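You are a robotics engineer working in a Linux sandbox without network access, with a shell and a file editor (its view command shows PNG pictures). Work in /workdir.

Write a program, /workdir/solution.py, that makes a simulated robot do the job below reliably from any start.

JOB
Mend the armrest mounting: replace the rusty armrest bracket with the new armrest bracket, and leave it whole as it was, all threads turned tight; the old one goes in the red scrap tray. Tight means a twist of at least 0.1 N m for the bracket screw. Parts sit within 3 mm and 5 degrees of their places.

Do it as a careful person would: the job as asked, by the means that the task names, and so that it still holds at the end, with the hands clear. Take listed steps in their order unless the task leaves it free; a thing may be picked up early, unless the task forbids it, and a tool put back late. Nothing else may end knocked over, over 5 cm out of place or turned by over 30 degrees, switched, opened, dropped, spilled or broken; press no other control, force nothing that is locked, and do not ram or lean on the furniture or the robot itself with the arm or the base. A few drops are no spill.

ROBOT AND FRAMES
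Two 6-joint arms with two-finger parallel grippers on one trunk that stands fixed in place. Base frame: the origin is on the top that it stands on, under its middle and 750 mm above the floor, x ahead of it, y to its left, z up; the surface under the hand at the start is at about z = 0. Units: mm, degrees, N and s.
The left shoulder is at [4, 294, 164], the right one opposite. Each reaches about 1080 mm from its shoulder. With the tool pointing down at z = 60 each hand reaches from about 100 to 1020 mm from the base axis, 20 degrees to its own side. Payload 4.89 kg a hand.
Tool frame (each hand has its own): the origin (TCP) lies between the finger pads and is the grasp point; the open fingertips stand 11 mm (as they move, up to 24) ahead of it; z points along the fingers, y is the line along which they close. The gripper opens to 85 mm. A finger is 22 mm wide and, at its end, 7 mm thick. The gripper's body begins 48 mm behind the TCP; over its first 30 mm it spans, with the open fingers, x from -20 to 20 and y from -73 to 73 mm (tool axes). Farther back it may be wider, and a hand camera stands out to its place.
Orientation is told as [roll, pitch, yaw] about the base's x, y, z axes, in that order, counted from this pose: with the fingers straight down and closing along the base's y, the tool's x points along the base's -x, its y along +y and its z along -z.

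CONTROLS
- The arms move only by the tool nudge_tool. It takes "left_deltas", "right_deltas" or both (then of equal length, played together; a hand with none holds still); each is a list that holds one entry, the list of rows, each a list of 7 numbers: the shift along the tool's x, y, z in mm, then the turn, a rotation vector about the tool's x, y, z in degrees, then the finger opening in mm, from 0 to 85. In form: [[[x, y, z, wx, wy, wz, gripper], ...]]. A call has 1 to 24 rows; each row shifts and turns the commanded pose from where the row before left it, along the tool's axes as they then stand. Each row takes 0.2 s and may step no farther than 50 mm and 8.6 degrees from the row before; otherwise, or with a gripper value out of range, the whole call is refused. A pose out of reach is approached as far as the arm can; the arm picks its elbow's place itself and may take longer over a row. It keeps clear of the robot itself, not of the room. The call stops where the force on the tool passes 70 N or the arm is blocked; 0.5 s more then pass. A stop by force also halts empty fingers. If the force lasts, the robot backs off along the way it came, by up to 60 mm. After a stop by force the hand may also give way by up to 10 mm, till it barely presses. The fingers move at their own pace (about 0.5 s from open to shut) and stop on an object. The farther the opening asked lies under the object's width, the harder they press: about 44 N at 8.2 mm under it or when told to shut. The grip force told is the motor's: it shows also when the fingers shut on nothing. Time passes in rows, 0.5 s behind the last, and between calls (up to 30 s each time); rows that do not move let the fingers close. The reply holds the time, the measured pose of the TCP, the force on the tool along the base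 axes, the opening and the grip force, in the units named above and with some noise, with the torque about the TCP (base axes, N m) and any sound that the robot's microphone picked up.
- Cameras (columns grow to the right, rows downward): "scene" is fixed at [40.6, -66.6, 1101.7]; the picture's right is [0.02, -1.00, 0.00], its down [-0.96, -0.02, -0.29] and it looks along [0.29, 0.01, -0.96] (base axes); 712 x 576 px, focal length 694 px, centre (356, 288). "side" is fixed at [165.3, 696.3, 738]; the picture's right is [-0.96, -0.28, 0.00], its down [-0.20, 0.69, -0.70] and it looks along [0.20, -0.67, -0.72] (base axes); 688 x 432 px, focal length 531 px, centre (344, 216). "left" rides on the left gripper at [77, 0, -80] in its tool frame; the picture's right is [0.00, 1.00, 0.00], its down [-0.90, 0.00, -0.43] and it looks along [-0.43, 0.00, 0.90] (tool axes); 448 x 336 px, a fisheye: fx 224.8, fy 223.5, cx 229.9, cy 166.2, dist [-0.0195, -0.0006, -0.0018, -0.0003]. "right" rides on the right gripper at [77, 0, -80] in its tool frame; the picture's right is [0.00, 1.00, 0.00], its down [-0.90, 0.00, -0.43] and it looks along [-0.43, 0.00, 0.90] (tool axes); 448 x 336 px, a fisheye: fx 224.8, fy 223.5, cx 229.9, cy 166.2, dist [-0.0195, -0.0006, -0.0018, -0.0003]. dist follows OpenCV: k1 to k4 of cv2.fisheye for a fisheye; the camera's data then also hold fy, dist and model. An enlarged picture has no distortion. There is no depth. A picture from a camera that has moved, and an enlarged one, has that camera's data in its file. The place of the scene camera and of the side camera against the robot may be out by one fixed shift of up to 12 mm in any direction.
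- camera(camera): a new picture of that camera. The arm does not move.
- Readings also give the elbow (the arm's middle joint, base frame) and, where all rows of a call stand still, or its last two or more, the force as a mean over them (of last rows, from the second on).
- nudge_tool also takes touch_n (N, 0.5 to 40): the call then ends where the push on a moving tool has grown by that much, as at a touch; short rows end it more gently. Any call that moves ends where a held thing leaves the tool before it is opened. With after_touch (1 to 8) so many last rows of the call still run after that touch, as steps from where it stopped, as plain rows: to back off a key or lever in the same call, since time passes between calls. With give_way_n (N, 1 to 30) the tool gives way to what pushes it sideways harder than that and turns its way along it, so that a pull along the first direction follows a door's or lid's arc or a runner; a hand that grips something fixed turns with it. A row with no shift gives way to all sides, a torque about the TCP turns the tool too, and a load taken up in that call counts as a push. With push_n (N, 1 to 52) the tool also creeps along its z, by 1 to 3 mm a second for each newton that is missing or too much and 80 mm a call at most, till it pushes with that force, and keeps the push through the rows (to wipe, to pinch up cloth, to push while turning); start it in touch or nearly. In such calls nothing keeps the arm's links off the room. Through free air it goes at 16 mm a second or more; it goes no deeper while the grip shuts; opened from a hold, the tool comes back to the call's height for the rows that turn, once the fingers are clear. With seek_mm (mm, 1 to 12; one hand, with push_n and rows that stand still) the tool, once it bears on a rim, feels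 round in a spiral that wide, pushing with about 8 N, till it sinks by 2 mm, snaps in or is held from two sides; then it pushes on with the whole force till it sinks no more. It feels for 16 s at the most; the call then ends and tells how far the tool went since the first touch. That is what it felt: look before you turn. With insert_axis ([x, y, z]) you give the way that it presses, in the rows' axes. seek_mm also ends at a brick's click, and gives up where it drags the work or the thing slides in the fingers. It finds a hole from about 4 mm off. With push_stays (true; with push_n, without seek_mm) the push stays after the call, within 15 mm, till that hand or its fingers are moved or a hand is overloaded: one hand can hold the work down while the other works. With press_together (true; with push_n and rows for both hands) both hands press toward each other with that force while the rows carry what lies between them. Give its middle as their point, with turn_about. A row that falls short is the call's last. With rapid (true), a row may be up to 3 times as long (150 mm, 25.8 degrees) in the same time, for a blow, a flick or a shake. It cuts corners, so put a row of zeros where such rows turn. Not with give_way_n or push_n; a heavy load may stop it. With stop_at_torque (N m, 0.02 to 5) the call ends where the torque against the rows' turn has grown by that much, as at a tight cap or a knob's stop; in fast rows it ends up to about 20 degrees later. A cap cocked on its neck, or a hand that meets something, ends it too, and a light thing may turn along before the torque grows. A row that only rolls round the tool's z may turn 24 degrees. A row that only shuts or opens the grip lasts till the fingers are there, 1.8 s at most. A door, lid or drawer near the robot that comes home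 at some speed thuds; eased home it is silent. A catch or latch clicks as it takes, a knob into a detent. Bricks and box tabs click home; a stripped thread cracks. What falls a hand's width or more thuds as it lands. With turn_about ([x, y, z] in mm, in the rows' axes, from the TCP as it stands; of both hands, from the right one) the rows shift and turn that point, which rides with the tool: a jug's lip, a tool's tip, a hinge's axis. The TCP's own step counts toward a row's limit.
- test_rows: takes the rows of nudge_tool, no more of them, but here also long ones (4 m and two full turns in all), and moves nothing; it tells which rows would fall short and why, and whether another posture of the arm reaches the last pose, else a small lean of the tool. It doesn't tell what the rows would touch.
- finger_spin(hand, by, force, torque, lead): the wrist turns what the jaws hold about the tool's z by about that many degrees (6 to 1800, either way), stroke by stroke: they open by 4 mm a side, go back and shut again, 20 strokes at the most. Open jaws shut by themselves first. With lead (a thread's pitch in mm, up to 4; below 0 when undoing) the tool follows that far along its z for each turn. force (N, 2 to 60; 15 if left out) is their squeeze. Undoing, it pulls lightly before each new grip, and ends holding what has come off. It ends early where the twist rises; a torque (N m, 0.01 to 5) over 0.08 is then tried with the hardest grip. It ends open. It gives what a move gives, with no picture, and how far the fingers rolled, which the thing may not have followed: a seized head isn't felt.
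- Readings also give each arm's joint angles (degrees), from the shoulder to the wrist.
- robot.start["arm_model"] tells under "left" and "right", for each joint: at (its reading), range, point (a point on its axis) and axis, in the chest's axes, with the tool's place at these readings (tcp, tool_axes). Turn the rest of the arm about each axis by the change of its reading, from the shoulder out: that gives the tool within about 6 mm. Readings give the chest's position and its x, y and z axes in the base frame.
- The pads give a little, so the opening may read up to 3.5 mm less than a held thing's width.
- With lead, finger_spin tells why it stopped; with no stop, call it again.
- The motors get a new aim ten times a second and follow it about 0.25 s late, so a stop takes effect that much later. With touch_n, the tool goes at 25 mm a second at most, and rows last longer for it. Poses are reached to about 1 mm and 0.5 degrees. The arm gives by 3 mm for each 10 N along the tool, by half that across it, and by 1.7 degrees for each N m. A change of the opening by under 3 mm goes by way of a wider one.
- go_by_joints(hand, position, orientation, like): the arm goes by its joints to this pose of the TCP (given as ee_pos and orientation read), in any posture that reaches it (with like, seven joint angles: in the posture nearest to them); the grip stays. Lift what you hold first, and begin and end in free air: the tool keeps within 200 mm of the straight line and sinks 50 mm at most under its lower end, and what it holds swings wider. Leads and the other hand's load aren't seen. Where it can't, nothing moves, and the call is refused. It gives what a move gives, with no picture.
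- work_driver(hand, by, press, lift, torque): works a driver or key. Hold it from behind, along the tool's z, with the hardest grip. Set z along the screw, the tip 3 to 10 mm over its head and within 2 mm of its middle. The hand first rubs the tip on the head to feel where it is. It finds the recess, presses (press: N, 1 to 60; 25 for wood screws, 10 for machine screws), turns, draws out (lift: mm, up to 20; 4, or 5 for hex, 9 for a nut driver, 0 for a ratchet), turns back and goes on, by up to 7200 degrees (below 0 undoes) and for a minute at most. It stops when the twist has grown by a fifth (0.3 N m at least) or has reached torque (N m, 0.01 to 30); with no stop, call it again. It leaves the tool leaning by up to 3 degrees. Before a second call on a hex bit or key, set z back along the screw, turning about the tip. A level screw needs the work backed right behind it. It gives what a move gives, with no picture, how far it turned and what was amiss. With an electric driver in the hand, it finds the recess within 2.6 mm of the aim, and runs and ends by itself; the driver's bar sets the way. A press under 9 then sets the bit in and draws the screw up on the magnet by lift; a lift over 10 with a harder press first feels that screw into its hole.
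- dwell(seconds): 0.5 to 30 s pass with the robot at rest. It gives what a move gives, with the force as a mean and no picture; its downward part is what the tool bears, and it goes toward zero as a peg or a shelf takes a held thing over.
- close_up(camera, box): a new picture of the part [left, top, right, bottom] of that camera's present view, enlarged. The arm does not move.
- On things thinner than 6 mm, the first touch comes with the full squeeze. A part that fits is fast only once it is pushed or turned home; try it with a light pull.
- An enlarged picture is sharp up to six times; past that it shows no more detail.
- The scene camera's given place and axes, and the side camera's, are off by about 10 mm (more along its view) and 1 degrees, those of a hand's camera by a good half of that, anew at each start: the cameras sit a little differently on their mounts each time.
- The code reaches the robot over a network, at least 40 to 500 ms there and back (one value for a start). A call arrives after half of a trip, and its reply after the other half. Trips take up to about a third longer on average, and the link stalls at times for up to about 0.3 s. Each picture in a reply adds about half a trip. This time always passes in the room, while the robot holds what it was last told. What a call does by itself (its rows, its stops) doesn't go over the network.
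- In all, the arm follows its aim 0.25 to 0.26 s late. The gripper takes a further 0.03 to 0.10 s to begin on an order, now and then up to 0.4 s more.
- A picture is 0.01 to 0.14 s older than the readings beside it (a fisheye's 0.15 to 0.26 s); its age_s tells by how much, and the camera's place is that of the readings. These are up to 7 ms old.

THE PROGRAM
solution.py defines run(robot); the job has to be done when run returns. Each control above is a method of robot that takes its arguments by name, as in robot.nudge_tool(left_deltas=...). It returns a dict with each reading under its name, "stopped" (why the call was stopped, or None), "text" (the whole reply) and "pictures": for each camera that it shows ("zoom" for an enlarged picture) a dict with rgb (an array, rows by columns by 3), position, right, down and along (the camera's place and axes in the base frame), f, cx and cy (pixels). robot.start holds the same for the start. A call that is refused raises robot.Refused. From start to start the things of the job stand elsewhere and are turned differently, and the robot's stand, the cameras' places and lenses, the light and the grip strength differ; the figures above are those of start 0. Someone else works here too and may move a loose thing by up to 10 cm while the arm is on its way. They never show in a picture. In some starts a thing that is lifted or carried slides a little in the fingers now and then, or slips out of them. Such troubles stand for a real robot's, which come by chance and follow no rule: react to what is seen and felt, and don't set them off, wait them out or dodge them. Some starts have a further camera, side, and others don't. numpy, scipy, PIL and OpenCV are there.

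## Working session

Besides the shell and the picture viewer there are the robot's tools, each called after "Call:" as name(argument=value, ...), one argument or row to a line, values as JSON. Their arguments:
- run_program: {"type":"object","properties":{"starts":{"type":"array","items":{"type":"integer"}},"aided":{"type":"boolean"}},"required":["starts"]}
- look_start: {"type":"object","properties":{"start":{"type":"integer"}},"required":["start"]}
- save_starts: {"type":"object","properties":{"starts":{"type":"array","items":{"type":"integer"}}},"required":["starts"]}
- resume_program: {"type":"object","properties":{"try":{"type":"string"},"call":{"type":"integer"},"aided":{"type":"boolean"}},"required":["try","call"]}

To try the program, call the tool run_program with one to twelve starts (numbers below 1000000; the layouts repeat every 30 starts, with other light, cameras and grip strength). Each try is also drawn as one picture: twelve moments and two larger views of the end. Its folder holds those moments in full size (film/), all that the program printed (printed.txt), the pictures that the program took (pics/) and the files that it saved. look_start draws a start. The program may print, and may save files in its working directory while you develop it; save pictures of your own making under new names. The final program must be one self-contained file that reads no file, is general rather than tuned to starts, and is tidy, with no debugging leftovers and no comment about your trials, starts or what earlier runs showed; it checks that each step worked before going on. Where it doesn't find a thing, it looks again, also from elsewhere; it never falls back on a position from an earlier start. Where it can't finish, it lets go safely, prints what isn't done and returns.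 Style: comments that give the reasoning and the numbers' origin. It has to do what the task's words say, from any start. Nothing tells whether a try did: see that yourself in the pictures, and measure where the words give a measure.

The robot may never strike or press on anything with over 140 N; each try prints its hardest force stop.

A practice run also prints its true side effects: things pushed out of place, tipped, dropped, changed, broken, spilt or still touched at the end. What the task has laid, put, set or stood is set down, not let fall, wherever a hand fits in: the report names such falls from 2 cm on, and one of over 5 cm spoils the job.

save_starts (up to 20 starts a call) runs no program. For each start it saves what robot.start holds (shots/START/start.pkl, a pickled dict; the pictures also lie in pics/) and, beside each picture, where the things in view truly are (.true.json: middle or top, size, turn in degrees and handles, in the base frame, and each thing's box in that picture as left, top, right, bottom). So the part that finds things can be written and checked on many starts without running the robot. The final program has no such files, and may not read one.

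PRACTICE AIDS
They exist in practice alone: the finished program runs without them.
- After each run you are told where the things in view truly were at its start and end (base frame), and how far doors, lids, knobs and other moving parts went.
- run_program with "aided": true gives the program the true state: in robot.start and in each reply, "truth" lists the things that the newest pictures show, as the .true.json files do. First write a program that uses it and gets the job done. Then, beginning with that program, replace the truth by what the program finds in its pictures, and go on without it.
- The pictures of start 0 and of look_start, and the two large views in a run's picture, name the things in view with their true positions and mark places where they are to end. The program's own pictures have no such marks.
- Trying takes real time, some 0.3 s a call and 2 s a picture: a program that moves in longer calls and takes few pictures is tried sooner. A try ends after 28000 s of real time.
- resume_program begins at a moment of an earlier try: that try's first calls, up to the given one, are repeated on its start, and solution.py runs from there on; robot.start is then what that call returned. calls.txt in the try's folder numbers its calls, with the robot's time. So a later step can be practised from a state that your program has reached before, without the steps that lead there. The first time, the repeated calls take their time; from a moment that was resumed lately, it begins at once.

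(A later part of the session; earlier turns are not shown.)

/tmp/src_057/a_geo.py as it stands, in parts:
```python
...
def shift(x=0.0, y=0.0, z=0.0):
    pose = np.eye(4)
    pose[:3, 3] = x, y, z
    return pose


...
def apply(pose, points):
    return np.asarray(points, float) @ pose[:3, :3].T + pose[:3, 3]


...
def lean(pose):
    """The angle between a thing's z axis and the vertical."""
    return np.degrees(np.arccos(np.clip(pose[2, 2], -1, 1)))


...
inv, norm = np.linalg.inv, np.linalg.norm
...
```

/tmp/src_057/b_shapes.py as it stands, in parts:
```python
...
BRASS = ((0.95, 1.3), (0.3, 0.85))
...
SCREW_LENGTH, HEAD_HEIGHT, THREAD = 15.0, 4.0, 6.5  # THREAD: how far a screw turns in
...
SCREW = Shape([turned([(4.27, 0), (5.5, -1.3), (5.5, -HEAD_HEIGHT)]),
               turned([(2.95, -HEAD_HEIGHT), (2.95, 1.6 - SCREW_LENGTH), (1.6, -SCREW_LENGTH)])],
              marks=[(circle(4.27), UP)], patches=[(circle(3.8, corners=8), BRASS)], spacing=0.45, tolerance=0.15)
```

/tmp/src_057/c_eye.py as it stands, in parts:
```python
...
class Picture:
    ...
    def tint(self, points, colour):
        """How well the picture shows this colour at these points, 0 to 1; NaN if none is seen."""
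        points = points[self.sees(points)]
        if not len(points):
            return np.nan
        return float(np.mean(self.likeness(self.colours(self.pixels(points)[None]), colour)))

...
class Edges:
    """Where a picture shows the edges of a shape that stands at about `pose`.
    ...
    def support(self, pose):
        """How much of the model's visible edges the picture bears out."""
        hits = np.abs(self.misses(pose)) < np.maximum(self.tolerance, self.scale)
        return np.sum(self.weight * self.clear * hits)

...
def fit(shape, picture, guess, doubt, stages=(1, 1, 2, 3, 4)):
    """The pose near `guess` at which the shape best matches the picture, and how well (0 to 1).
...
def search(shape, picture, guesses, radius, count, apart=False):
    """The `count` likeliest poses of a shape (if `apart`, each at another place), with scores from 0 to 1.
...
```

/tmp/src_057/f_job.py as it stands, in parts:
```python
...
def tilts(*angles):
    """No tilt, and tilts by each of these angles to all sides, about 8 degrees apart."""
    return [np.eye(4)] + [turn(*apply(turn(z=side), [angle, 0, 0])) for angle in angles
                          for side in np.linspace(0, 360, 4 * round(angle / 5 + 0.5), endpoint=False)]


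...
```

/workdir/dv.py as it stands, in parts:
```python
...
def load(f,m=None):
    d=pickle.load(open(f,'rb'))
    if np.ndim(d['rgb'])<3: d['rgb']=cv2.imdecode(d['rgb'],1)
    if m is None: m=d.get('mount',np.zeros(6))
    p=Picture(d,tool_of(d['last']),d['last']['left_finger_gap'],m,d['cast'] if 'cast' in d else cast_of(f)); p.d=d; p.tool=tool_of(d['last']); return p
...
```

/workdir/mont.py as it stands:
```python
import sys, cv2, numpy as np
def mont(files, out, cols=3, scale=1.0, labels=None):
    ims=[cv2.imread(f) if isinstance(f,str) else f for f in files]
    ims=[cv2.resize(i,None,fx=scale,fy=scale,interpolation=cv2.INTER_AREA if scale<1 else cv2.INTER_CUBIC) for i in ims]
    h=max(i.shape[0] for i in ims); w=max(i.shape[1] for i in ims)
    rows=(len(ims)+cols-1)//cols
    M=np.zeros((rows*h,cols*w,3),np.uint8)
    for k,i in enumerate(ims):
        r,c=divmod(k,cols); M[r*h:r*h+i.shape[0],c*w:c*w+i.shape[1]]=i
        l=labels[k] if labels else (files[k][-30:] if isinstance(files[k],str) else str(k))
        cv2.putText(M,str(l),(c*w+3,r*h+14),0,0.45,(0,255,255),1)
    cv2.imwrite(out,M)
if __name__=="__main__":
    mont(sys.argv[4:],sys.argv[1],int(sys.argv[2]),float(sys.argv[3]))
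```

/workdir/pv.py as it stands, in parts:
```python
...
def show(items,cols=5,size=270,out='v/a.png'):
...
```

```bash
cd /workdir && cat src/c_eye.py
```

```text
# -------------------------------------------------------------------- seeing

def told_pose(data):
    """A camera's pose as its picture's data tell it."""
    pose = shift(*data['position'])
    pose[:3, :3] = Rotation.from_matrix(np.column_stack([data['right'], data['down'], data['along']])).as_matrix()
    return pose


def hue(rgb):
    """The logarithms of red/green and of blue/green; the 4 keeps the grain of dark pixels down."""
    return np.log((rgb[..., ::2] + 4) / (rgb[..., 1:2] + 4))


class Picture:
    """An enlarged (hence pinhole) picture of the hand's camera."""

    def __init__(self, data, tool, gap, mount, cast):
        self.rgb = cv2.GaussianBlur(np.asarray(data['rgb'], np.float32), (0, 0), 0.7)
        self.focal, self.cast = data['f'], cast
        self.centre = np.array([data['cx'], data['cy']]) - 0.5  # from pixel corners to pixel middles
        self.told = told_pose(data)
        self.screens = [(tool, solid) for solid in gripper_solids(gap)]
        self.remount(mount)

    def remount(self, mount):
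        """Corrects the camera's told place by the step `mount`."""
        self.pose = self.told @ step(mount)
        self.eye = self.pose[:3, 3]
        return self

    def behind(self, shape, pose):
        """Notes that this thing hides what lies behind it."""
        self.screens = self.screens + [(pose, solid) for solid in shape.solids]
        return self

    def pixels(self, points):
        local = (points - self.eye) @ self.pose[:3, :3]
        return local[..., :2] / np.maximum(local[..., 2:], 1.0) * self.focal + self.centre

    def sight(self, pixel):
        return self.pose[:3, :3] @ unit(np.r_[pixel - self.centre, self.focal])

    def colours(self, pixels, rgb=None):
        """The colours at a 2-D array of pixels; NaN outside the picture."""
        pixels = np.clip(pixels, -9, 9999).astype(np.float32)
        return cv2.remap(self.rgb if rgb is None else rgb, pixels[..., 0], pixels[..., 1],
                         cv2.INTER_LINEAR, borderValue=(np.nan,) * 3)

    def sees(self, points):
        """Which points are in the frame and not behind the gripper or a noted thing."""
        pixels = self.pixels(points)
        seen = np.all((pixels > 3) & (pixels < np.array(self.rgb.shape[1::-1]) - 4), axis=-1)
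        for pose, solid in self.screens:
            seen &= ~solid.hides(apply(inv(pose), points), apply(inv(pose), self.eye))
        return seen

    def likeness(self, rgb, colour):
        """1 inside a colour's ranges, fading to 0 within 10 % outside. What is overexposed may be of any colour."""
        ratios, (low, high) = hue(rgb) - self.cast, np.log(colour).T
        return np.clip(1 + np.minimum(ratios - low, high - ratios).min(axis=-1) / 0.1, 0.7 * (rgb[..., 1] > 245), 1)

    def tint(self, points, colour):
        """How well the picture shows this colour at these points, 0 to 1; NaN if none is seen."""
        points = points[self.sees(points)]
        if not len(points):
            return np.nan
        return float(np.mean(self.likeness(self.colours(self.pixels(points)[None]), colour)))

    def brass(self, blur):
        """A map of how little red and blue the picture shows beside its green, blurred by so many pixels.

        Brass reads 0.3 to 0.7, the block 0.15, the table under 0.1 even in the shade, grey and rust 0 or less.
        """
        index = -np.sum(hue(cv2.GaussianBlur(self.rgb, (0, 0), blur / 2)) - self.cast, axis=-1)
        return cv2.GaussianBlur(np.clip(index, 0.05, 0.35).astype(np.float32), (0, 0), blur)

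    def specks(self, size, count):
        """The lines of sight to the spots, about `size` pixels across, that are more brassy than most round them."""
        inner = self.brass(size / 4)
        rows, columns = np.indices(inner.shape)
        pixels = np.dstack([columns, rows])
        ring = [self.colours(pixels + offset[:2], inner) for offset in circle(1.1 * size, corners=12)]
        score = np.nan_to_num(inner - np.sort(ring, axis=0)[-3])
        for _ in range(count):
            pixel = pixels.reshape(-1, 2)[np.argmax(score)]
            if score.max() > 0.03:
                yield self.sight(pixel)
            score[norm(pixels - pixel, axis=-1) < 1.2 * size] = 0


class Edges:
    """Where a picture shows the edges of a shape that stands at about `pose`.

    Each visible edge point looks across its edge, `reach` mm to either side, for
    the most marked change of colour; a near change is preferred to a far one.
    """

    def __init__(self, picture, shape, pose, reach):
        self.picture, self.tolerance = picture, shape.tolerance
        index = shape.visible(apply(inv(pose), picture.eye))
        index = index[picture.sees(apply(pose, shape.points[index]))]
        self.points, self.weight = shape.points[index], shape.weights[index]
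        world = apply(pose, self.points)
        pixels = picture.pixels(world)
        self.scale = norm(world - picture.eye, axis=1) / picture.focal  # mm a pixel
        along = unit(picture.pixels(apply(pose, self.points + 0.1 * shape.tangents[index])) - pixels)
        self.across = along @ [[0, 1], [-1, 0]]
        self.found, self.clear = pixels, np.zeros(len(index))
        if not len(index):
            return
        span = max(2.5, reach / np.median(self.scale))
        offsets = np.arange(-np.ceil(2 * span) - 2, np.ceil(2 * span) + 3) / 2
        line = pixels[:, None] + offsets[:, None] * self.across[:, None]
        profile = sum(picture.colours(line + side * along[:, None]) for side in (-1.5, 0, 1.5)) / 3
        # Sensor noise grows with the root of the brightness, so the root evens it out.
        change = np.nan_to_num(norm(np.sqrt(profile[:, 2:]) - np.sqrt(profile[:, :-2]), axis=-1))
        before, here, after = change[:, :-2], change[:, 1:-1], change[:, 2:]
        offsets = offsets[2:-2]
        marked = here / (here + 0.35) * ((here >= before) & (here > after))
        best = np.arange(len(index)), np.argmax(marked * np.exp(-(offsets / span) ** 2), axis=1)
        bend = np.minimum(before[best] + after[best] - 2 * here[best], -1e-6)
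        offset = offsets[best[1]] + np.clip((before[best] - after[best]) / bend / 4, -0.25, 0.25)
        self.found = pixels + offset[:, None] * self.across
        self.clear = np.clip(marked[best] / 0.2 - 0.6, 0, 1)  # grain alone stays under 0.12

    def misses(self, pose):
        """By how many mm the model's edges miss those found."""
        pixels = self.picture.pixels(apply(pose, self.points))
        return np.sum((pixels - self.found) * self.across, axis=1) * self.scale

    def costs(self, pose, slack):
        """The misses, cut down so that a point that took a wrong edge hardly pulls."""
        misses = self.misses(pose) / slack
        return np.sign(misses) * np.sqrt(np.log1p(misses ** 2) * self.clear * self.weight)

    def support(self, pose):
        """How much of the model's visible edges the picture bears out."""
        hits = np.abs(self.misses(pose)) < np.maximum(self.tolerance, self.scale)
        return np.sum(self.weight * self.clear * hits)

    def agreement(self, pose):
        """The same as a share of them all."""
        return self.support(pose) / max(15.0, self.weight.sum())


def fit(shape, picture, guess, doubt, stages=(1, 1, 2, 3, 4)):
    """The pose near `guess` at which the shape best matches the picture, and how well (0 to 1).

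    `doubt` says, in the shape's axes, how far each of the three shifts and three
    turns may be off; 0 holds it fixed. In each of the `stages` the edges look less far.
    """
    doubt, amounts = np.array(doubt, float), np.zeros(6)
    for reach in shape.spacing / np.array(stages):
        edges = Edges(picture, shape, guess @ step(amounts * doubt), reach)
        amounts = least_squares(lambda trial: np.r_[trial, edges.costs(guess @ step(trial * doubt), reach / 3)],
                                amounts, max_nfev=12).x
    pose = guess @ step(amounts * doubt)
    return pose, edges.agreement(pose)


def search(shape, picture, guesses, radius, count, apart=False):
    """The `count` likeliest poses of a shape (if `apart`, each at another place), with scores from 0 to 1.

    Each of the guesses (which differ in turn or height) is tried at every level
    shift within `radius`. For this the picture is redrawn from straight above,
    once for each height at which the shape has edges or colours.
    """
    middle = guesses[0][:3, 3]
    pixel = norm(picture.eye - middle) / picture.focal
    cell = max(radius / 80, shape.spacing / 2, 1.3 * pixel)
    outline = np.vstack([shape.points] + [points for points, _ in shape.patches])
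    extent = max(np.abs(apply(guess, outline) - middle)[:, :2].max() for guess in guesses)
    span, border = int(radius / cell), int(extent / cell) + 2
    ticks = np.arange(-span - border, span + border + 1) * cell
    grid = np.stack(np.meshgrid(ticks, ticks, 0.0, indexing='ij'), axis=-1)[:, :, 0] + middle
    smooth = cv2.GaussianBlur(picture.rgb, (0, 0), 0.4 * cell / pixel)

    @cache
    def view(height):
        colours = picture.colours(picture.pixels(grid + [0, 0, height * cell]), smooth)
        return colours, *np.gradient(np.sqrt(colours), axis=(0, 1))

    @cache
    def evidence(height, kind):
        """A map of a colour (a pair of ranges), or of edges that run one way (an angle)."""
        colours, dx, dy = view(height)
        if isinstance(kind, tuple):
            return np.nan_to_num(picture.likeness(colours, kind)).astype(np.float32)
        c, s = float(np.cos(np.radians(kind))), float(np.sin(np.radians(kind)))
        change = np.nan_to_num(np.maximum(norm(c * dy - s * dx, axis=-1) - norm(c * dx + s * dy, axis=-1), 0))
        return cv2.GaussianBlur(change / (change + 0.2), (0, 0), 0.7)

    def mean(points, kinds, weights):
        total = np.zeros((2 * span + 1,) * 2, np.float32)
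        cells = np.round((points - middle) / cell).astype(int) + [border, border, 0]
        for (i, j, height), kind, weight in zip(cells, kinds, weights):
            total += weight * evidence(height, kind)[i:i + len(total), j:j + len(total)]
        return total / max(sum(weights), 1e-6)

    scores = []
    for guess in guesses:
        index = shape.visible(apply(inv(guess), picture.eye))
        index = index[::len(index) // 120 + 1]
        points, tangents = apply(guess, shape.points[index]), shape.tangents[index] @ guess[:3, :3].T
        sight = points - picture.eye
        tangents = tangents - sight * tangents[:, 2:] / sight[:, 2:]  # as they run on the map
        angles = np.round(np.degrees(np.arctan2(tangents[:, 1], tangents[:, 0])) / 15) % 12 * 15
        score = mean(points, angles, shape.weights[index])
        for points, colour in shape.patches:
            score *= 0.1 + 0.9 * mean(apply(guess, points), [colour] * len(points), [1] * len(points))
        scores.append(score)
    scores, results = np.array(scores), []
    for _ in range(count):
        k, i, j = np.unravel_index(np.argmax(scores), scores.shape)
        results.append((shift((i - span) * cell, (j - span) * cell) @ guesses[k], float(scores[k, i, j])))
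        scores[slice(None) if apart else k, max(i - 6, 0):i + 7, max(j - 6, 0):j + 7] = 0
    return results


def locate(shape, picture, guesses, radius, doubt, least=0.5):
    """The shape's pose near the guesses, or None unless its colours and `least` of its edges show there."""
    best = None
    for guess in guesses[:1] + [hit for hit, _ in search(shape, picture, guesses, radius, 12)]:
        pose, share = fit(shape, picture, guess, doubt)
        tints = [picture.tint(apply(pose, points), colour) for points, colour in shape.patches]
        if share > least and not any(tint < 0.4 for tint in tints):
            best, least = pose, share
        if least > 0.9:
            break
    return best


def match_brass(shape, pictures, guesses, radius):
    """The guess, shifted by up to `radius`, whose silhouettes cover most brass in the pictures, or None.

    Brass in a silhouette counts for it and anything else against it, so a pose can neither leave brass out nor
    take background in. The lines of sight to the best place in each picture then cross at the thing.
    """
    origin, covers, lines = guesses[0][:3, 3], [], []
    for picture in pictures:
        scale = picture.focal / norm(picture.eye - origin)
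        brass = picture.brass(0.4 * scale)
        pixels = np.dstack(np.indices(brass.shape)[::-1])
        near = norm(pixels - picture.pixels(origin), axis=-1) < radius * scale
        ground, peak = np.median(brass), max(0.25, brass[near].max(initial=0))
        brass = np.minimum((brass - ground) / (peak - ground + 1e-3), 1) - 0.45
        half = int(scale * norm(shape.points, axis=1).max())
        for guess in guesses:
            mask = np.zeros((2 * half + 1,) * 2, np.float32)
            for solid in shape.solids:
                corners = picture.pixels(apply(guess, solid.hull.points)) - picture.pixels(guess[:3, 3]) + half
                cv2.fillConvexPoly(mask, cv2.convexHull(corners.round().astype(np.int32)), 1.0)
            cover = np.where(near, cv2.filter2D(brass, -1, mask) / scale ** 2, -99)
            covers.append(cover.max())
            lines.append((picture.eye, picture.sight(pixels.reshape(-1, 2)[np.argmax(cover)])))
    covers = np.reshape(covers, (len(pictures), -1))
    clear = np.flatnonzero(covers.max(axis=1) > 0.5 * covers.max())  # in the others something hides it
    best = np.argmax(covers[clear].sum(axis=0))
    if len(clear) < 2 or covers.max() < 15:  # mm2; a screw gives 30 to 55
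        return None
    place, miss = crossing([lines[k * len(guesses) + best] for k in clear])
    return shift(*(place - guesses[best][:3, 3])) @ guesses[best] if miss < 2.5 else None


def calibrate(shape, pictures, poses, height):
    """The step that corrects the camera's told place, and the share of edges that bear it out.

    `poses` are where each picture alone puts the same unmoved thing. They differ
    only because the camera sits otherwise than told, and the right step makes
    them one, at the thing's known height.
    """
    doubt = np.array([8, 8, 8, 1, 1, 1, 20, 20, 0, 0.3, 0.3, 5.0])
    amounts, first = np.zeros(12), at_height(poses[0], height)
    edge_sets = [Edges(p, shape, pose, 1.0) for p, pose in zip(pictures, poses)]
    for slack in (10, 1, 0.3, 0.2, 0.2):

        def costs(trial):
            for picture in pictures:
                picture.remount((trial * doubt)[:6])
            pose = first @ step((trial * doubt)[6:])
            return np.concatenate([trial * min(1, 0.3 / slack)] + [e.costs(pose, slack) for e in edge_sets])

        amounts = least_squares(costs, amounts, max_nfev=30).x
        mount, pose = (amounts * doubt)[:6], first @ step((amounts * doubt)[6:])
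        edge_sets = [Edges(p.remount(mount), shape, pose, min(3.0, 0.6 + slack)) for p in pictures]
    return mount, pose, np.median([edges.agreement(pose) for edges in edge_sets])
```

```bash
cd /workdir && cat src/d_arm.py; cat t53.py t54.py; cat dv.py; cat hooks.py
```

```text
# -------------------------------------------------------------------- moving

# From the arm's model: the wrist lies 242 mm behind the TCP, in a plane 134 mm beside
# the first axis. With the wrist under 200 mm from that axis the shoulder swings in under it.
WRIST, ARM_OFFSET, NEAREST = np.array([0, 0, -242.0]), 134.0, 200.0


def ceiling(distance):
    """How high the TCP gets with the wrist this far out: the shoulder's height, 790 mm of arm, a level link."""
    return 164 + np.sqrt(max(790 ** 2 - (distance - 110) ** 2, 0)) + WRIST[2]


class Arm:
    """One arm: its readings, and its moves as rows of nudge_tool."""

    def __init__(self, robot, side):
        self.robot, self.side = robot, side
        self.foot = np.array(robot.start['arm_model'][side]['point'][0][:2])  # the upright first axis
        self.sound = ''  # the last thing heard
        self.read(robot.start)
        self.aim = self.pose  # the commanded pose, from which rows count
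        self.opening = min(85.0, self.gap)

    def read(self, reply):
        self.pose = shift(*reply[self.side + '_ee_pos'])
        self.pose[:3, :3] = Rotation.from_euler('xyz', reply[self.side + '_orientation'], degrees=True).as_matrix()
        self.pose = self.pose @ DOWN
        self.gap = reply[self.side + '_finger_gap']
        self.force, self.torque = reply[self.side + '_wrist_force'], reply[self.side + '_ft_torque']
        self.roll = reply[self.side + '_joint angles'][6]
        self.sound = next((line for line in reply['text'].splitlines() if line.startswith('heard')), self.sound)

    def rows(self, poses):
        return [[*map(float, between(a, b)), float(self.opening)] for a, b in zip([self.aim] + poses, poses)]

    def nudge(self, poses, **options):
        """Plays one row to each pose. Tells whether a touch ended it; a stop not asked for is a Trouble."""
        try:
            reply = self.robot.nudge_tool(**{self.side + '_deltas': [self.rows(poses)]}, **options)
        except self.robot.Refused as refusal:
            raise Trouble(f'a move was refused: {refusal}') from None
        self.read(reply)
        stop = reply['stopped'] or ''
        touched = 'as much as was asked' in stop
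        # The hand scatters by half a millimetre round its aim, so a small miss is believed only in part.
        miss = self.pose[:3, 3] - poses[-1][:3, 3]
        self.aim = shift(*(-0.65 * miss if norm(miss) < 1.5 and not stop else 0 * miss)) @ self.pose
        if stop and not touched and 'seek_mm' not in options:
            raise Trouble(stop)
        return touched

    def move(self, *poses, pace=45.0, touch=None):
        """Goes through the poses in straight lines, `pace` mm a row. Tells whether it touched."""
        path = []
        for start, end in zip((self.aim,) + poses, poses):
            change = between(start, end)
            count = int(max(norm(change[:3]) / pace, norm(change[3:]) / 7.5)) + 1
            path += [start @ step(change * (k + 1) / count) for k in range(count)]
        if pace > 10:
            path.append(path[-1])  # time to come to rest
        # A further call begins with the last one's end again, since the hand may have lagged behind it.
        for first in range(0, max(len(path) - 1, 1), 23):
            if self.nudge(path[first:first + 24], **({'touch_n': touch} if touch else {})):
                return True
        # A long move may end up to 2 % of its length off, and a short one makes that up.
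        if 5 < norm(between(self.pose, poses[-1])) < 20 and not touch:
            self.nudge([poses[-1]] * 2)
        if norm(between(self.pose, poses[-1])) > 8:
            raise Trouble('the hand has not got to where it was sent')
        return False

    def rise(self, by, pace=10.0):
        self.move(raised(self.aim, by), pace=pace)

    def bring(self, point, goal, **options):
        """Shifts the hand, without turning it, so that a point of the tool frame comes to `goal`."""
        return self.move(shift(*(goal - apply(self.aim, point))) @ self.aim, **options)

    def fingers(self, opening):
        self.opening = opening
        self.nudge([self.aim])

    def polar(self, pose):
        """The wrist's distance and bearing from the first axis, and the last joint's angle."""
        out = apply(pose, WRIST)[:2] - self.foot
        slant = np.degrees(np.arcsin(ARM_OFFSET / max(norm(out), ARM_OFFSET)))
        return np.array([norm(out), bearing(out), wrap(heading(pose) - bearing(out) - slant)])

    def wrist_line(self, pose):
        """Points along the level housing, 39 mm in radius, that joins the forearm to the wrist."""
        across = apply(turn(z=heading(pose) - self.polar(pose)[2]), [0, 1, 0])
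        joint = apply(pose, WRIST) + 100 * unit(np.cross(across, pose[:3, 2]))
        return joint + np.outer(np.linspace(0, ARM_OFFSET + 20, 8), across)

    def route(self, goal, height):
        """Poses that lead to `goal`: up, round the arm's foot at that height or more, and down.

        The hand turns the way that keeps the last joint within its range.
        """
        start, end = self.polar(self.aim), self.polar(goal)
        start[2] = self.roll + wrap(start[2] - self.roll)
        tilts = [turn(z=-heading(pose)) @ shift(*-pose[:3, 3]) @ pose for pose in (self.aim, goal)]
        top = max(self.aim[2, 3], goal[2, 3])
        count = int(max(abs(end[1] - start[1]) / 20, abs(end[2] - start[2]) / 60)) + 1
        poses = []
        for share in np.linspace(0, 1, count + 1):
            distance, angle, roll = start + share * (end - start)
            slant = np.degrees(np.arcsin(ARM_OFFSET / max(distance, ARM_OFFSET)))
            pose = turn(z=roll + angle + slant) @ tilts[0] @ step(share * between(*tilts))
            wrist = self.foot + apply(turn(z=angle), [distance, 0, 0])[:2]
            poses.append(shift(*(wrist - apply(pose, WRIST)[:2]), max(height, min(top, ceiling(distance)))) @ pose)
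        return poses + [goal]

    def reaches(self, goal, height):
        """Whether the arm gets to `goal`, with its shoulder clear of what stands under the hand."""
        if self.polar(goal)[0] < NEAREST:
            return False
        try:
            reply = self.robot.test_rows(**{self.side + '_deltas': [self.rows(self.route(goal, height))]})
        except self.robot.Refused:
            return False
        return 'every row is in reach' in reply['text']


class Camera:
    """A hand's camera."""

    def __init__(self, arm):
        self.arm, self.lens = arm, arm.robot.start['pictures'][arm.side]
        self.offset = inv(arm.pose) @ told_pose(self.lens)
        self.mount = np.zeros(6)
        # The darker pixels of the picture's lower third are the gripper. In neutral light its red/green is 1.04
        # and its blue/green 0.95, and brighter things take on four fifths of the cast that it shows.
        lower = self.lens['rgb'][-110:-15, 60:-60].reshape(-1, 3).astype(float)
        gripper = lower[np.argsort(lower.sum(axis=1))][len(lower) // 10:len(lower) * 4 // 9]
        self.cast = 0.8 * (hue(gripper.mean(axis=0)) - np.log([1.04, 0.95]))

    def pose(self):
        return self.arm.pose @ self.offset @ step(self.mount)

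    def take(self, points, margin=0.0):
        """An enlarged picture of these points and `margin` mm round them."""
        lens = self.lens
        local = apply(inv(self.pose()), np.atleast_2d(points))
        angle = np.arctan2(norm(local[:, :2], axis=1), local[:, 2])[:, None]
        pixels = unit(local[:, :2]) * lens['f'] * angle * (1 + lens['dist'][0] * angle ** 2) + [lens['cx'], lens['cy']]
        extra = lens['f'] * np.arctan(margin / norm(local, axis=1))[:, None]
        size = np.array(lens['rgb'].shape[1::-1]) - 1
        low, high = np.clip([(pixels - extra).min(axis=0), (pixels + extra).max(axis=0)], 0, size)
        # A box of 76 pixels is the sixfold enlargement; past 330 the picture's rim is drawn out.
        half = np.clip((high - low) / 2, 38, [170, 165])
        middle = np.clip((low + high) / 2, half, size - half)
        corners = [int(c) for c in np.r_[middle - half, middle + half]]
        reply = self.arm.robot.close_up(camera=self.arm.side, box=corners)
        return Picture(reply['pictures']['zoom'], self.arm.pose, self.arm.gap, self.mount, self.cast)

    def vantage(self, point, distance, yaw=0.0, slant=20.0, pitch=0.0):
        """The hand pose from which the point is seen `slant` degrees from the hand's axis.

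        25 degrees is the picture's middle; the fingertips begin at about 33.
        """
        sight = apply(turn(y=-slant), [0, 0, distance])
        return level(point, yaw) @ turn(y=-pitch) @ DOWN @ shift(*-(self.offset[:3, 3] + sight))
import re,glob,collections,pickle,numpy as np
n=0; rows=[]
for f in sorted(glob.glob('runs/0[45]*/dev.txt')):
    L=open(f).read().split('\n')
    for i,l in enumerate(L[1:-1],1):
        m=re.search(r'p(\d+) SCREW (\w+) \[(.*?)\] \S+ \[(.*?), (.*?)\].*err \[(.*?)\] tilt (\d+)/(\d+)',l)
        if not m: continue
        z=float(m.group(3).split()[2])
        if not (30<z<50 or 95<z<115): continue
        n+=1
        if m.group(2)=='OK' and (int(m.group(7))>4 or int(m.group(8))>7) or (m.group(2)=='NONE' and (int(m.group(7))>4 or float(m.group(4))<.56)): print(f[5:-8],m.group(1),m.group(2),m.group(4),m.group(5),m.group(6),m.group(7),m.group(8))
print(n)
from dv import *
from multiprocessing import Pool
def one(d):
    out=[]
    try: L=pickle.load(open(d+'/log.pkl','rb'))
    except Exception: return out
    for e in L:
        if e['shape']!='SCREW' or e['radius']!=6 or e['pose'] is None: continue
        p=load(d+'/p%03d.pkl'%e['n']); last=e['guesses'][0]
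        T=[t for t in p.d['truth'] or [] if t['name']=='bracket screw' and norm(np.array(t['centre'])-last[:3,3])<16]
        if not T: continue
        near,sh=fit(SCREW,p,last,[1,1,0,1.5,1.5,0]); r=[d[5:],e['n'],T[0]['tilt']]
        for q in (last,near,e['pose']):
            E=Edges(p,SCREW,q,0.45/4); a=E.agreement(q)
            r.append((lean(q),a,E.weight.sum(),norm((apply(q,[0,0,-7.5])-T[0]['centre'])[:2]),np.sum(SCREW.owner[SCREW.visible(apply(inv(q),p.eye))]==1)))
        out.append(r)
    return out
if __name__=='__main__':
    R=sum(Pool(2).map(one,sorted(glob.glob('runs/0[45]*'))),[]); pickle.dump(R,open('t54.pkl','wb'))
    for r in R:
        if abs(r[5][0]-r[3][0])>7: print(r[0],r[1],'true',r[2],'|'.join('%2.0f° %.2f w%3.0f n%3.0f e%.1f s%d'%(a,b,c,b*c,e,s) for a,b,c,e,s in r[4:]))
"""offline helpers"""
import pickle,glob,numpy as np,cv2
from mont import mont
for f in sorted(glob.glob('/workdir/src/[a-f]_*.py')): exec(compile(open(f).read(),f,'exec'))
def tool_of(l,h='left'):
    T=shift(*l[h+'_ee_pos']); T[:3,:3]=Rotation.from_euler('xyz',l[h+'_orientation'],degrees=True).as_matrix(); return T@DOWN
import re,types
@cache
def _cast(s):
    g=glob.glob(f'/workdir/shots/{s}/start.pkl')
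    if not g: return np.zeros(2)
    st=pickle.load(open(g[0],'rb')); return Camera(types.SimpleNamespace(robot=types.SimpleNamespace(start=st),side='left',pose=tool_of(st))).cast
def cast_of(f): return _cast(int(re.search(r'start(\d+)',f).group(1)))
def load(f,m=None):
    d=pickle.load(open(f,'rb'))
    if np.ndim(d['rgb'])<3: d['rgb']=cv2.imdecode(d['rgb'],1)
    if m is None: m=d.get('mount',np.zeros(6))
    p=Picture(d,tool_of(d['last']),d['last']['left_finger_gap'],m,d['cast'] if 'cast' in d else cast_of(f)); p.d=d; p.tool=tool_of(d['last']); return p
def u8(o): return np.ascontiguousarray(np.clip(np.nan_to_num(o),0,255).astype('u1')[...,::-1])
def draw(p,items,z=1.5,grip=False,gain=1.):
    im=cv2.resize(u8(np.asarray(p.d['rgb'],float)*gain),None,fx=z,fy=z,interpolation=cv2.INTER_CUBIC)
    for sh,T in items:
        e=Edges(p,sh,T,.7); px=p.pixels(apply(T,e.points)); ok=(np.abs(e.misses(T))<np.maximum(.4,e.scale))&(e.clear>.3)
        for q,o in zip(px,ok): cv2.circle(im,tuple(((q+.5)*z*16-8).astype(int).tolist()),int(8*z),(0,255,0) if o else (255,0,255),-1,cv2.LINE_AA,4)
    if grip:
        for T,s in p.screens[1:]:
            for a,b,_,_ in s.edges():
                u=p.pixels(apply(T,[a,b]))*z; cv2.line(im,tuple(u[0].astype(int).tolist()),tuple(u[1].astype(int).tolist()),(255,255,0),1)
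    return im
def ortho(p,T,hx,hy,res):
    a,b=np.meshgrid(np.arange(-hx,hx+1e-6,res),np.arange(-hy,hy+1e-6,res)); return p.colours(p.pixels(apply(T,np.stack([a,-b,0*a],-1))))
def tpose(t):
    n=t['name']; c=np.array(t['centre'],float); y=t['yaw']
    if 'armrest bracket' in n: return level(c,y+90)@shift(0,-25,-4)
    if n=='screw cover': return level(c,y+90)@shift(z=-8.5)
    if n=='screw block': return level(c,y)@shift(z=6)
    if 'tray' in n: return level([c[0],c[1],25],y+90)
    if n.startswith('electric'): return level(c,y)@shift(z=67)
np.set_printoptions(precision=2,suppress=True,linewidth=170)
import json
@cache
def _offset():
    st=pickle.load(open('/workdir/shots/0/start.pkl','rb')); return inv(tool_of(st))@told_pose(st['pictures']['left'])
def raw(run,n,gap=48,cast=np.zeros(2)):
    f=f'/workdir/runs/{run}/pics/{n:03d}_zoom'; d=json.load(open(f+'.json')); d['rgb']=cv2.imread(f+'.png')[...,::-1]
    tool=told_pose(d)@inv(_offset()); p=Picture(d,tool,gap,np.zeros(6),cast); p.d=d; p.tool=tool; return p


# ---------------------------------------------------------------- dev hooks
import pickle, time
np.set_printoptions(precision=1, suppress=True, linewidth=200)
class Spy:
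    def __init__(s, robot):
        s.robot = robot; s.start = robot.start; s.last = robot.start; s.Refused = robot.Refused; s.n = 0; s.calls = 0; s.truth = robot.start.get('truth'); s.tag = ''
        if 'left' not in s.start.get('pictures', {}):
            s.start = dict(s.start, pictures={h: robot.camera(camera=h)['pictures'][h] for h in ('left', 'right')})
        if 'arm_model' not in s.start: s.start['arm_model'] = dict(left=dict(point=[[60, 420, 0]]), right=dict(point=[[60, -420, 0]]))
    def __getattr__(s, name):
        def call(**k):
            r = getattr(s.robot, name)(**k); s.calls += 1
            if 'left_ee_pos' in r: s.last = r
            if name == 'close_up':
                s.n += 1; s.truth = r.get('truth'); p = r['pictures']['zoom']
                d = dict(p, last={a: b for a, b in s.last.items() if a not in ('pictures', 'truth')}, truth=s.truth, mount=MOUNT[0], cast=CAST[k['camera']], side=k['camera'])
                d['rgb'] = cv2.imencode('.png', p['rgb'])[1]
                pickle.dump(d, open('p%03d.pkl' % s.n, 'wb'))
            elif name != 'test_rows':
                for l in r['text'].split('\n'):
                    if l.startswith('heard'): print('      >', l, 't', r['t'])
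            return r
        return call
    def st(s, tag='', h='left'):
        l = s.last; print('     ', tag, 't', l['t'], l[h+'_ee_pos'], l[h+'_orientation'], 'F', l[h+'_wrist_force'], 'T', l[h+'_ft_torque'], 'gap', l[h+'_finger_gap'], (l['stopped'] or '')[-40:] if tag not in ('touch',) else '')
MOUNT = [np.zeros(6)]
SPY = [None]; CAST = {}
_cinit = Camera.__init__
def cinit(self, arm): _cinit(self, arm); CAST[arm.side] = self.cast
Camera.__init__ = cinit
NAMES = {id(v): k for k, v in list(globals().items()) if isinstance(v, Shape)}
def true_poses(shape):
    n = NAMES[id(shape)]; out = []
    for t in SPY[0].truth or []:
        if 'centre' not in t: continue
        c = np.array(t['centre'], float); y = t.get('yaw', 0); m = t['name']
        if (m == 'armrest bracket' and n == 'NEW') or (m == 'rusty armrest bracket' and n in ('RUSTY', 'COVERED')): out.append((c, (0, 25, 4), t))
        if m == 'screw cover' and n == 'COVER': out.append((c, (0, 0, 8.5), t))
        if m == 'screw block' and n == 'BLOCK': out.append((c, (0, 0, -6), t))
        if m == 'red scrap tray' and n == 'TRAY': out.append((c, (0, 0, -12.5), t))
        if m == 'tool block' and n == 'STAND': out.append((c, (42, 0, -35), t))
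        if m == 'typist seat' and n == 'BARE': out.append((c, (0, -155, -32), t))
        if m == 'bracket screw' and n == 'SCREW': out.append((c, (0, 0, -7.5), t))
        if m == 'electric cross screwdriver shaft' and n == 'DRIVER' and t.get('pivot'): out.append((np.array(t['pivot'], float), (0, 0, -220), t))
    return out
_fit = fit; LASTFIT = []
def fit(*a, **k):
    r = _fit(*a, **k); LASTFIT.append(round(float(r[1]), 2)); return r
_locate = locate; LOG = []
def locate(shape, picture, guesses, radius, doubt, *more):
    LASTFIT.clear(); t0 = time.process_time(); pose = _locate(shape, picture, guesses, radius, doubt, *more); n = NAMES[id(shape)]; s = SPY[0]
    LOG.append(dict(n=s.n, shape=n, pose=pose, guesses=guesses, radius=radius, doubt=doubt, screens=[(p, [k for k, v in globals().items() if isinstance(v, Shape) and so in v.solids][:1]) for p, so in picture.screens[5:]]))
    pickle.dump(LOG, open('log.pkl', 'wb'))
    ref = pose if pose is not None else guesses[0]; T = sorted(true_poses(shape), key=lambda o: norm(apply(ref, o[1]) - o[0]))
    e = 'err %s tilt %s/%.0f' % (apply(ref, T[0][1]) - T[0][0], T[0][2].get('tilt'), lean(ref)) if T else ''
    tints = [round(picture.tint(apply(ref, p), c), 1) for p, c in shape.patches]
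    print('   p%03d' % s.n, n, 'OK' if pose is not None else 'NONE', ref[:3, 3], '%.1f' % heading(ref), [LASTFIT[0], max(LASTFIT)], tints, e)
    return pose
_calibrate = calibrate
def calibrate(*a):
    r = _calibrate(*a); MOUNT[0] = r[0]; print('   calib', r[0], r[1][:3, 3], round(r[2], 2)); return r
_nudge = Arm.nudge; MOVES = []
def nudge(self, poses, **o):
    g0 = self.gap; a0 = self.aim; p0 = self.pose
    try: r = _nudge(self, poses, **o)
    except Trouble: SPY[0].st('STOP', self.side); raise
    MOVES.append((self.side, a0, p0, poses[-1], self.pose, len(poses), o, r, SPY[0].last['t'], self.force))
    if r or 'push_n' in o or (len(poses) == 1 and g0 - self.gap > 3): SPY[0].st('touch' if r else 'push' if o else 'grip', self.side)
    return r
Arm.nudge = nudge
_release = Handler.release
def release(self, pose):
    print('      release: off', between(pose, self.arm.pose @ self.grip)); _release(self, pose)
Handler.release = release
_run = run
def run(robot):
    import builtins, io, traceback
    SPY[0] = Spy(robot); f = open('dev.txt', 'w'); P = builtins.print
    def pr(*a, **k):
        text = ' '.join(map(str, a))
        if not text.startswith(' '): text += '   [t %.0f, call %d]' % (SPY[0].last['t'], SPY[0].calls)
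        P(text, file=f, flush=True)
        if not text.startswith((' ', 'done')): P(text[:170])
    globals()['print'] = pr
    try: _run(SPY[0])
    except Exception: pr(' ' + traceback.format_exc()); pr('CRASH', traceback.format_exc().split('\n')[-2])
    pickle.dump(MOVES, open('moves.pkl', 'wb'))
_drive_in = Job.drive_in
def drive_in(self):
    n = len(MOVES); r = _drive_in(self); print('      in:', ' '.join('%.1f/%.0f' % (m[4][2, 3], m[9][2]) for m in MOVES[n:]), 'T', self.arm.torque, r); return r
Job.drive_in = drive_in
_run_screw = Job.run_screw
def run_screw(self, screw, mount, inward):
    r = _run_screw(self, screw, mount, inward)
    if not r: print('MISS of the bit')
    return r
Job.run_screw = run_screw
_match = match_brass
def match_brass(shape, pictures, guesses, radius):
    pose = _match(shape, pictures, guesses, radius); s = SPY[0]; ref = pose if pose is not None else guesses[0]
    T = sorted(true_poses(shape), key=lambda o: norm(apply(ref, o[1]) - o[0]))
    print('   p%03d' % s.n, 'BRASS', 'OK' if pose is not None else 'NONE', ref[:3, 3], 'tilt %.0f' % lean(ref), 'to %.0f' % bearing(-ref[:3, 2]), 'err %s tilt %s' % (apply(ref, T[0][1]) - T[0][0], T[0][2].get('tilt')) if T else '')
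    return pose
_drive_out = Job.drive_out
def _say(name):
    f = getattr(Job, name)
    def g(self, *a): print('    --', name, 't', SPY[0].last['t'], 'call', SPY[0].calls); return f(self, *a)
    setattr(Job, name, g)
for _n in ('recover', 'lay_out', 'stand_up'): _say(_n)
```

```bash
cd /workdir && grep -n -B12 -A40 "p036" runs/057_start222/dev.txt | cut -c1-200; cat pv.py
```

```text
44-      push t 166.3 [471.2, 4.9, 282.6] [-0.1, -0.4, 0.0] F [-0.5, 1.3, 8.5] T [0.12, 0.09, 0.02] gap 41.9 
45-done: screw 3 undone   [t 169, call 117]
46-   p031 STAND OK [241.9 532.3  70. ] 3.1 [0.92, 0.92] [1.0] err [0.9 0.6 0. ] tilt 0/0
47-   p032 DRIVER OK [242.4 531.9 302.1] 3.5 [0.95, 0.95] [1.0] err [0.4 0.8 0.1] tilt None/0
48-      touch t 186.8 [240.5, 530.0, 259.6] [0.0, -0.7, 3.2] F [-0.7, -0.4, -4.4] T [0.0, 0.05, 0.01] gap 41.9 
49-      touch t 197.7 [244.5, 531.3, 205.9] [0.0, -0.4, 3.2] F [-2.5, 0.2, -2.8] T [0.07, 0.19, 0.02] gap 41.9 
50-      release: off [ 2.8 -0.1  0.2  0.1 -0.  -0.2]
51-done: the driver put back   [t 201, call 137]
52-   p033 RUSTY OK [405.4   6.2  75. ] -0.1 [0.83, 0.83] [1.0, 1.0] err [0.4 1.2 0. ] tilt 0/0
53-   p034 SCREW OK [339.7   6.3  85.4] 0.1 [0.83, 0.9] [1.0] err [ 1.3  1.4 -0.1] tilt 0/4
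54-      grip t 214.9 [340.0, 5.4, 105.3] [0.3, -0.1, 0.1] F [-0.8, -4.3, 0.5] T [-0.09, 0.06, -0.06] gap 10.2 
55-   p035 BLOCK OK [465.1 190.8  12. ] -90.0 [0.99, 0.99] [1.0] err [ 0.1  0.8 -0. ] tilt 0/0
56:   p036 SCREW OK [463.2 226.2  37.5] 2.8 [0.51, 0.72] [1.0] err [1.9 2.6 0.7] tilt 1/24
57-trouble: the screw does not show in the fingers as it should   [t 225, call 152]
58-   p037 BLOCK OK [464.4 191.6  12. ] -90.1 [0.98, 0.98] [1.0] err [-0.6  1.6 -0. ] tilt 0/0
59-   p038 SCREW OK [463.8 228.5  39.8] 1.1 [0.43, 0.72] [1.0] err [2.3 1.8 0.9] tilt 0/22
60-      touch t 240.1 [472.3, 227.0, 44.9] [-10.4, 19.6, -0.9] F [0.0, 0.7, 0.9] T [0.0, -0.01, -0.03] gap 10.2 
61-      touch t 243.4 [473.7, 227.9, 44.7] [-10.4, 19.6, -0.9] F [0.1, -0.4, 0.1] T [0.01, 0.03, -0.01] gap 10.2 
62-      touch t 246.6 [470.3, 228.5, 44.8] [-10.4, 19.6, -0.9] F [0.7, 0.4, 0.2] T [0.02, -0.02, 0.0] gap 10.2 
63-      touch t 249.8 [471.8, 229.8, 44.8] [-10.4, 19.6, -0.9] F [-0.5, 0.2, 0.8] T [-0.01, 0.02, 0.01] gap 10.2 
64-      touch t 253.0 [471.4, 226.5, 44.8] [-10.4, 19.6, -0.9] F [0.3, 0.5, 1.0] T [0.01, -0.01, 0.0] gap 10.2 
65-      touch t 257.7 [475.2, 228.9, 39.8] [-10.3, 19.1, -0.8] F [-1.0, 0.8, 1.0] T [0.02, -0.05, 0.01] gap 10.2 
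66-      release: off [ 3.6  0.6  1.8 -0.  -0.7  0.2]
67-   p039 SCREW OK [467.6 226.4  18.8] 1.0 [0.41, 0.86] [1.0] err [ 1.1  1.6 -0.2] tilt 24/20
68-done: screw 1 taken out   [t 260, call 181]
69-   p040 RUSTY OK [404.9   6.5  75. ] -0.4 [0.9, 0.9] [1.0, 1.0] err [0.  1.5 0. ] tilt 0/0
70-   p041 SCREW OK [405.    6.4  85.5] 0.0 [0.93, 0.93] [1.0] err [0.4 1.5 0. ] tilt 0/3
71-      grip t 271.6 [404.8, 5.7, 104.6] [-0.3, 0.2, 0.1] F [0.5, -2.9, 0.2] T [-0.03, -0.02, 0.03] gap 10.4 
72-   p042 BLOCK OK [464.1 191.7  12. ] -89.0 [0.88, 0.89] [1.0] err [ 0.1  0.7 -0. ] tilt 0/0
73-   p043 SCREW OK [465.1 194.8  38.2] -0.0 [0.45, 0.88] [1.0] err [ 0.4  0.8 -0.3] tilt 0/3
74-      touch t 288.8 [463.7, 192.0, 38.1] [-0.6, 0.2, 0.1] F [0.1, 0.0, 0.8] T [0.01, 0.02, 0.01] gap 10.4 
75-      release: off [-0.3  0.2 -0.5 -0.3 -0.   0. ]
76-   p044 SCREW OK [463.9 192.7  19.4] -0.1 [0.44, 0.89] [1.0] err [ 0.2  0.9 -0.1] tilt 0/2
77-done: screw 2 taken out   [t 291, call 203]
78-   p045 RUSTY OK [405.    6.8  75. ] -0.3 [0.93, 0.93] [1.0, 1.0] err [0.1 1.8 0. ] tilt 0/0
79-   p046 SCREW OK [471.    6.1  85.5] 0.0 [0.87, 0.93] [1.0] err [0.3 1.1 0. ] tilt 0/3
80-      grip t 302.1 [471.3, 6.0, 104.4] [-0.5, 0.5, -0.3] F [-0.2, -6.2, 1.5] T [-0.15, 0.02, -0.02] gap 10.4 
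81-   p047 BLOCK OK [464.1 191.8  12. ] -89.0 [0.85, 0.85] [1.0] err [ 0.1  0.8 -0. ] tilt 0/0
82-   p048 SCREW OK [465.2 158.8  38.3] 0.0 [0.58, 0.77] [1.0] err [ 0.5  1.  -0.2] tilt 1/3
83-      touch t 319.1 [463.8, 158.0, 38.1] [-2.4, 2.4, -0.3] F [-0.8, 0.2, 1.2] T [0.01, 0.0, 0.03] gap 10.4 
84-      release: off [-0.1  0.  -0.3 -0.5 -0.2  0.1]
85-   p049 SCREW OK [463.4 157.7  19.4] 0.0 [0.48, 0.91] [1.0] err [ 0.7  0.8 -0.1] tilt 0/3
86-done: screw 3 taken out   [t 322, call 225]
87-   p050 RUSTY OK [405.4   6.   75.3] -0.1 [0.95, 0.95] [1.0, 1.0] err [0.5 0.  0.3] tilt 0/0
88-      grip t 336.9 [405.2, 66.8, 101.0] [-0.1, -0.2, -179.9] F [0.0, -4.1, -0.8] T [0.0, -0.02, 0.02] gap 25.9 
89-   p051 TRAY OK [326.7 393.   25. ] -0.2 [0.94, 0.94] [0.8] err [-0.3 -0.  -0.5] tilt 0/0
90-   p052 RUSTY OK [406.8 451.4 259.7] 179.4 [0.9, 0.9] [1.0, 1.0] err [ 0.5  1.5 -0.2] tilt 0/0
91-   p053 RUSTY OK [325.3 417.6  57.2] 179.9 [0.93, 0.93] [1.0, 1.0] err [0.3 1.6 0.2] tilt 0/0
92-      touch t 362.6 [326.0, 355.8, 47.4] [0.9, 0.1, 0.0] F [0.3, 0.5, -3.0] T [-0.2, -0.06, 0.01] gap 25.9 
93-      release: off [ 0.2 -0.3  0.5 -0.2 -0.3  0.1]
94-   p054 TRAY OK [327.1 393.5  25. ] -0.4 [0.99, 0.99] [0.6] err [ 0.1  0.5 -0.5] tilt 0/0
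95-   p055 RUSTY OK [327.  415.8  13.4] -179.8 [0.78, 0.78] [1.0, 1.0] err [0.  0.7 0.1] tilt 9/9
96-done: the rusty bracket in the tray   [t 370, call 261]
"""pv.py run:n run:n ... : draws logged fits (n with a trailing r: raw)"""
import sys
from dv import *
def show(items,cols=5,size=270,out='v/a.png'):
    ims=[]
    for item in items:
        if ':' in item: r,item=item.split(':'); a,b=r.split('_'); run=f'runs/{a}_start{b}'; LOG=pickle.load(open(run+'/log.pkl','rb'))
        raw=item.endswith('r'); n=int(item.rstrip('r'))
        p=load(f'{run}/p{n:03d}.pkl'); it=[]
        for l in LOG:
            if l['n']==n and not raw:
                for T,nm in l['screens']:
                    if nm: p.behind(globals()[nm[0]],T)
                it.append((globals()[l['shape']],l['pose'] if l['pose'] is not None else l['guesses'][0]))
        ims.append(draw(p,it,size/max(p.rgb.shape)))
    mont(ims,out,cols,1,items)
if __name__=='__main__': show(sys.argv[1:])
```

```bash
cd /workdir && python3 -c "
import pv
pv.show(['057_222:36r','36','38r','38','43r','43'],3,420)"; sed -n 1,200p src/b_shapes.py | grep -n -A8 "^SCREW"
```

```text
139:SCREW_HOLES, PIN_HOLES, BLOCK_HOLES = (-66.0, 0.0, 66.0), (-33.0, 33.0), (-34.0, 0.0, 34.0)
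140-PLATE, PIN_TOP, COVER_HEIGHT, BLOCK_HEIGHT, BLOCK_BORE = 5.0, 11.0, 17.0, 12.0, 7.5
141:SCREW_LENGTH, HEAD_HEIGHT, THREAD = 15.0, 4.0, 6.5  # THREAD: how far a screw turns in
142-SOCKET_Y, SOCKET_TOP, SOCKET_BOTTOM = 61.0, 25.0, -17.0
143-DRIVER_LENGTH, BAR_DEPTH, STAND_BORE = 220.0, 118.0, 64.0
144-# Heights over the table.
145-MOUNT_Z, SEAT_Z, REST_Z, TRAY_Z, TRAY_FLOOR, DRIVER_Z, STAND_Z = 75.0, 70.0, 33.0, 25.0, 4.0, 226.0, 70.0
146-# On a flat top a bracket lies on its plate's far edge and its socket: 12 mm in 72.
147-LYING = shift(z=8.9) @ turn(x=9.5)
148-
149-BRACKET_SOLIDS = [box((-88, 88), (-24, 24), (-PLATE, 0)), box((-24, 24), (24, 48), (-PLATE, 0)),
--
190:SCREW = Shape([turned([(4.27, 0), (5.5, -1.3), (5.5, -HEAD_HEIGHT)]),
191-               turned([(2.95, -HEAD_HEIGHT), (2.95, 1.6 - SCREW_LENGTH), (1.6, -SCREW_LENGTH)])],
192-              marks=[(circle(4.27), UP)], patches=[(circle(3.8, corners=8), BRASS)], spacing=0.45, tolerance=0.15)
```

View /workdir/v/a.png

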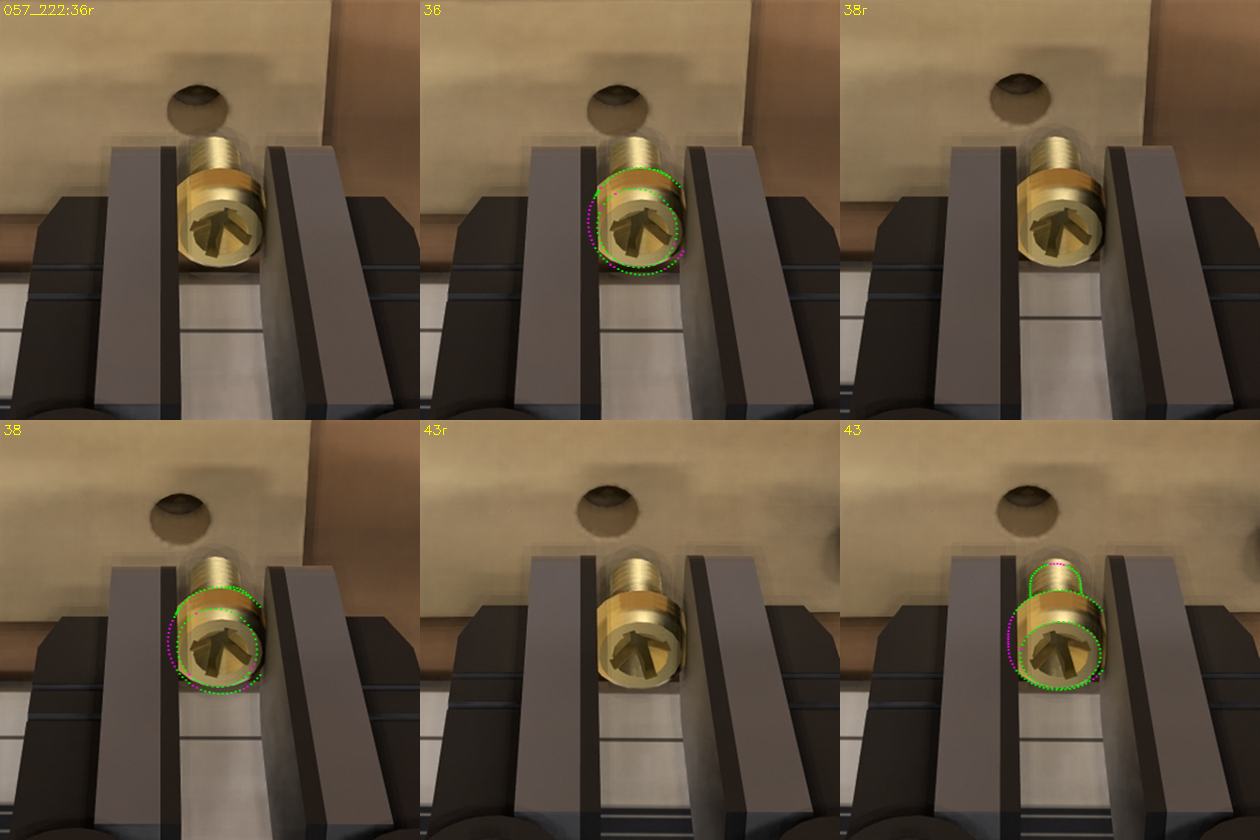

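```bash
cd /workdir && nproc && cat > t58.py <<'E'
from dv import *
from multiprocessing import Pool
def one(d):
    out=[]
    try: L=pickle.load(open(d+'/log.pkl','rb'))
    except Exception: return out
    for e in L:
        if e['shape']!='SCREW' or e['radius']!=6: continue
        p=load(d+'/p%03d.pkl'%e['n']); last=e['guesses'][0]
        T=[t for t in p.d['truth'] or [] if t['name']=='bracket screw' and norm(np.array(t['centre'])-last[:3,3])<16]
        if not T: continue
        head=shift(z=-HEAD_HEIGHT/2)
        C=[]
        def add(kind,g,doubt):
            q,sh=fit(SCREW,p,g,doubt); C.append(dict(kind=kind,pose=q,share=sh,sup=Edges(p,SCREW,q,.1).support(q),tint=p.tint(apply(q,SCREW.patches[0][0]),BRASS),
               err=norm((apply(q,[0,0,-7.5])-T[0]['centre'])[:2]),lean=lean(q),rel=lean(inv(last)@q)))
        add('last',last,[1,1,0,1.5,1.5,0])
        for g,_ in search(SCREW,p,[last],2.5,3): add('near',g,[1,1,0,1.5,1.5,0])
        for g,_ in search(SCREW,p,[last@head@t@inv(head) for t in tilts(8,16,24,32,40)],6,12): add('far',g,[1,1,0,4,4,0])
        out.append((d[5:],e['n'],T[0]['tilt'],last,C))
    return out
if __name__=='__main__':
    R=sum(Pool(2).map(one,sorted(glob.glob('runs/0[45]*')),1),[]); pickle.dump(R,open('t58.pkl','wb')); print(len(R))
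E
time python3 t58.py
```

```text
2
197
real	2m28.512s
user	4m41.555s
sys	0m2.937s
```

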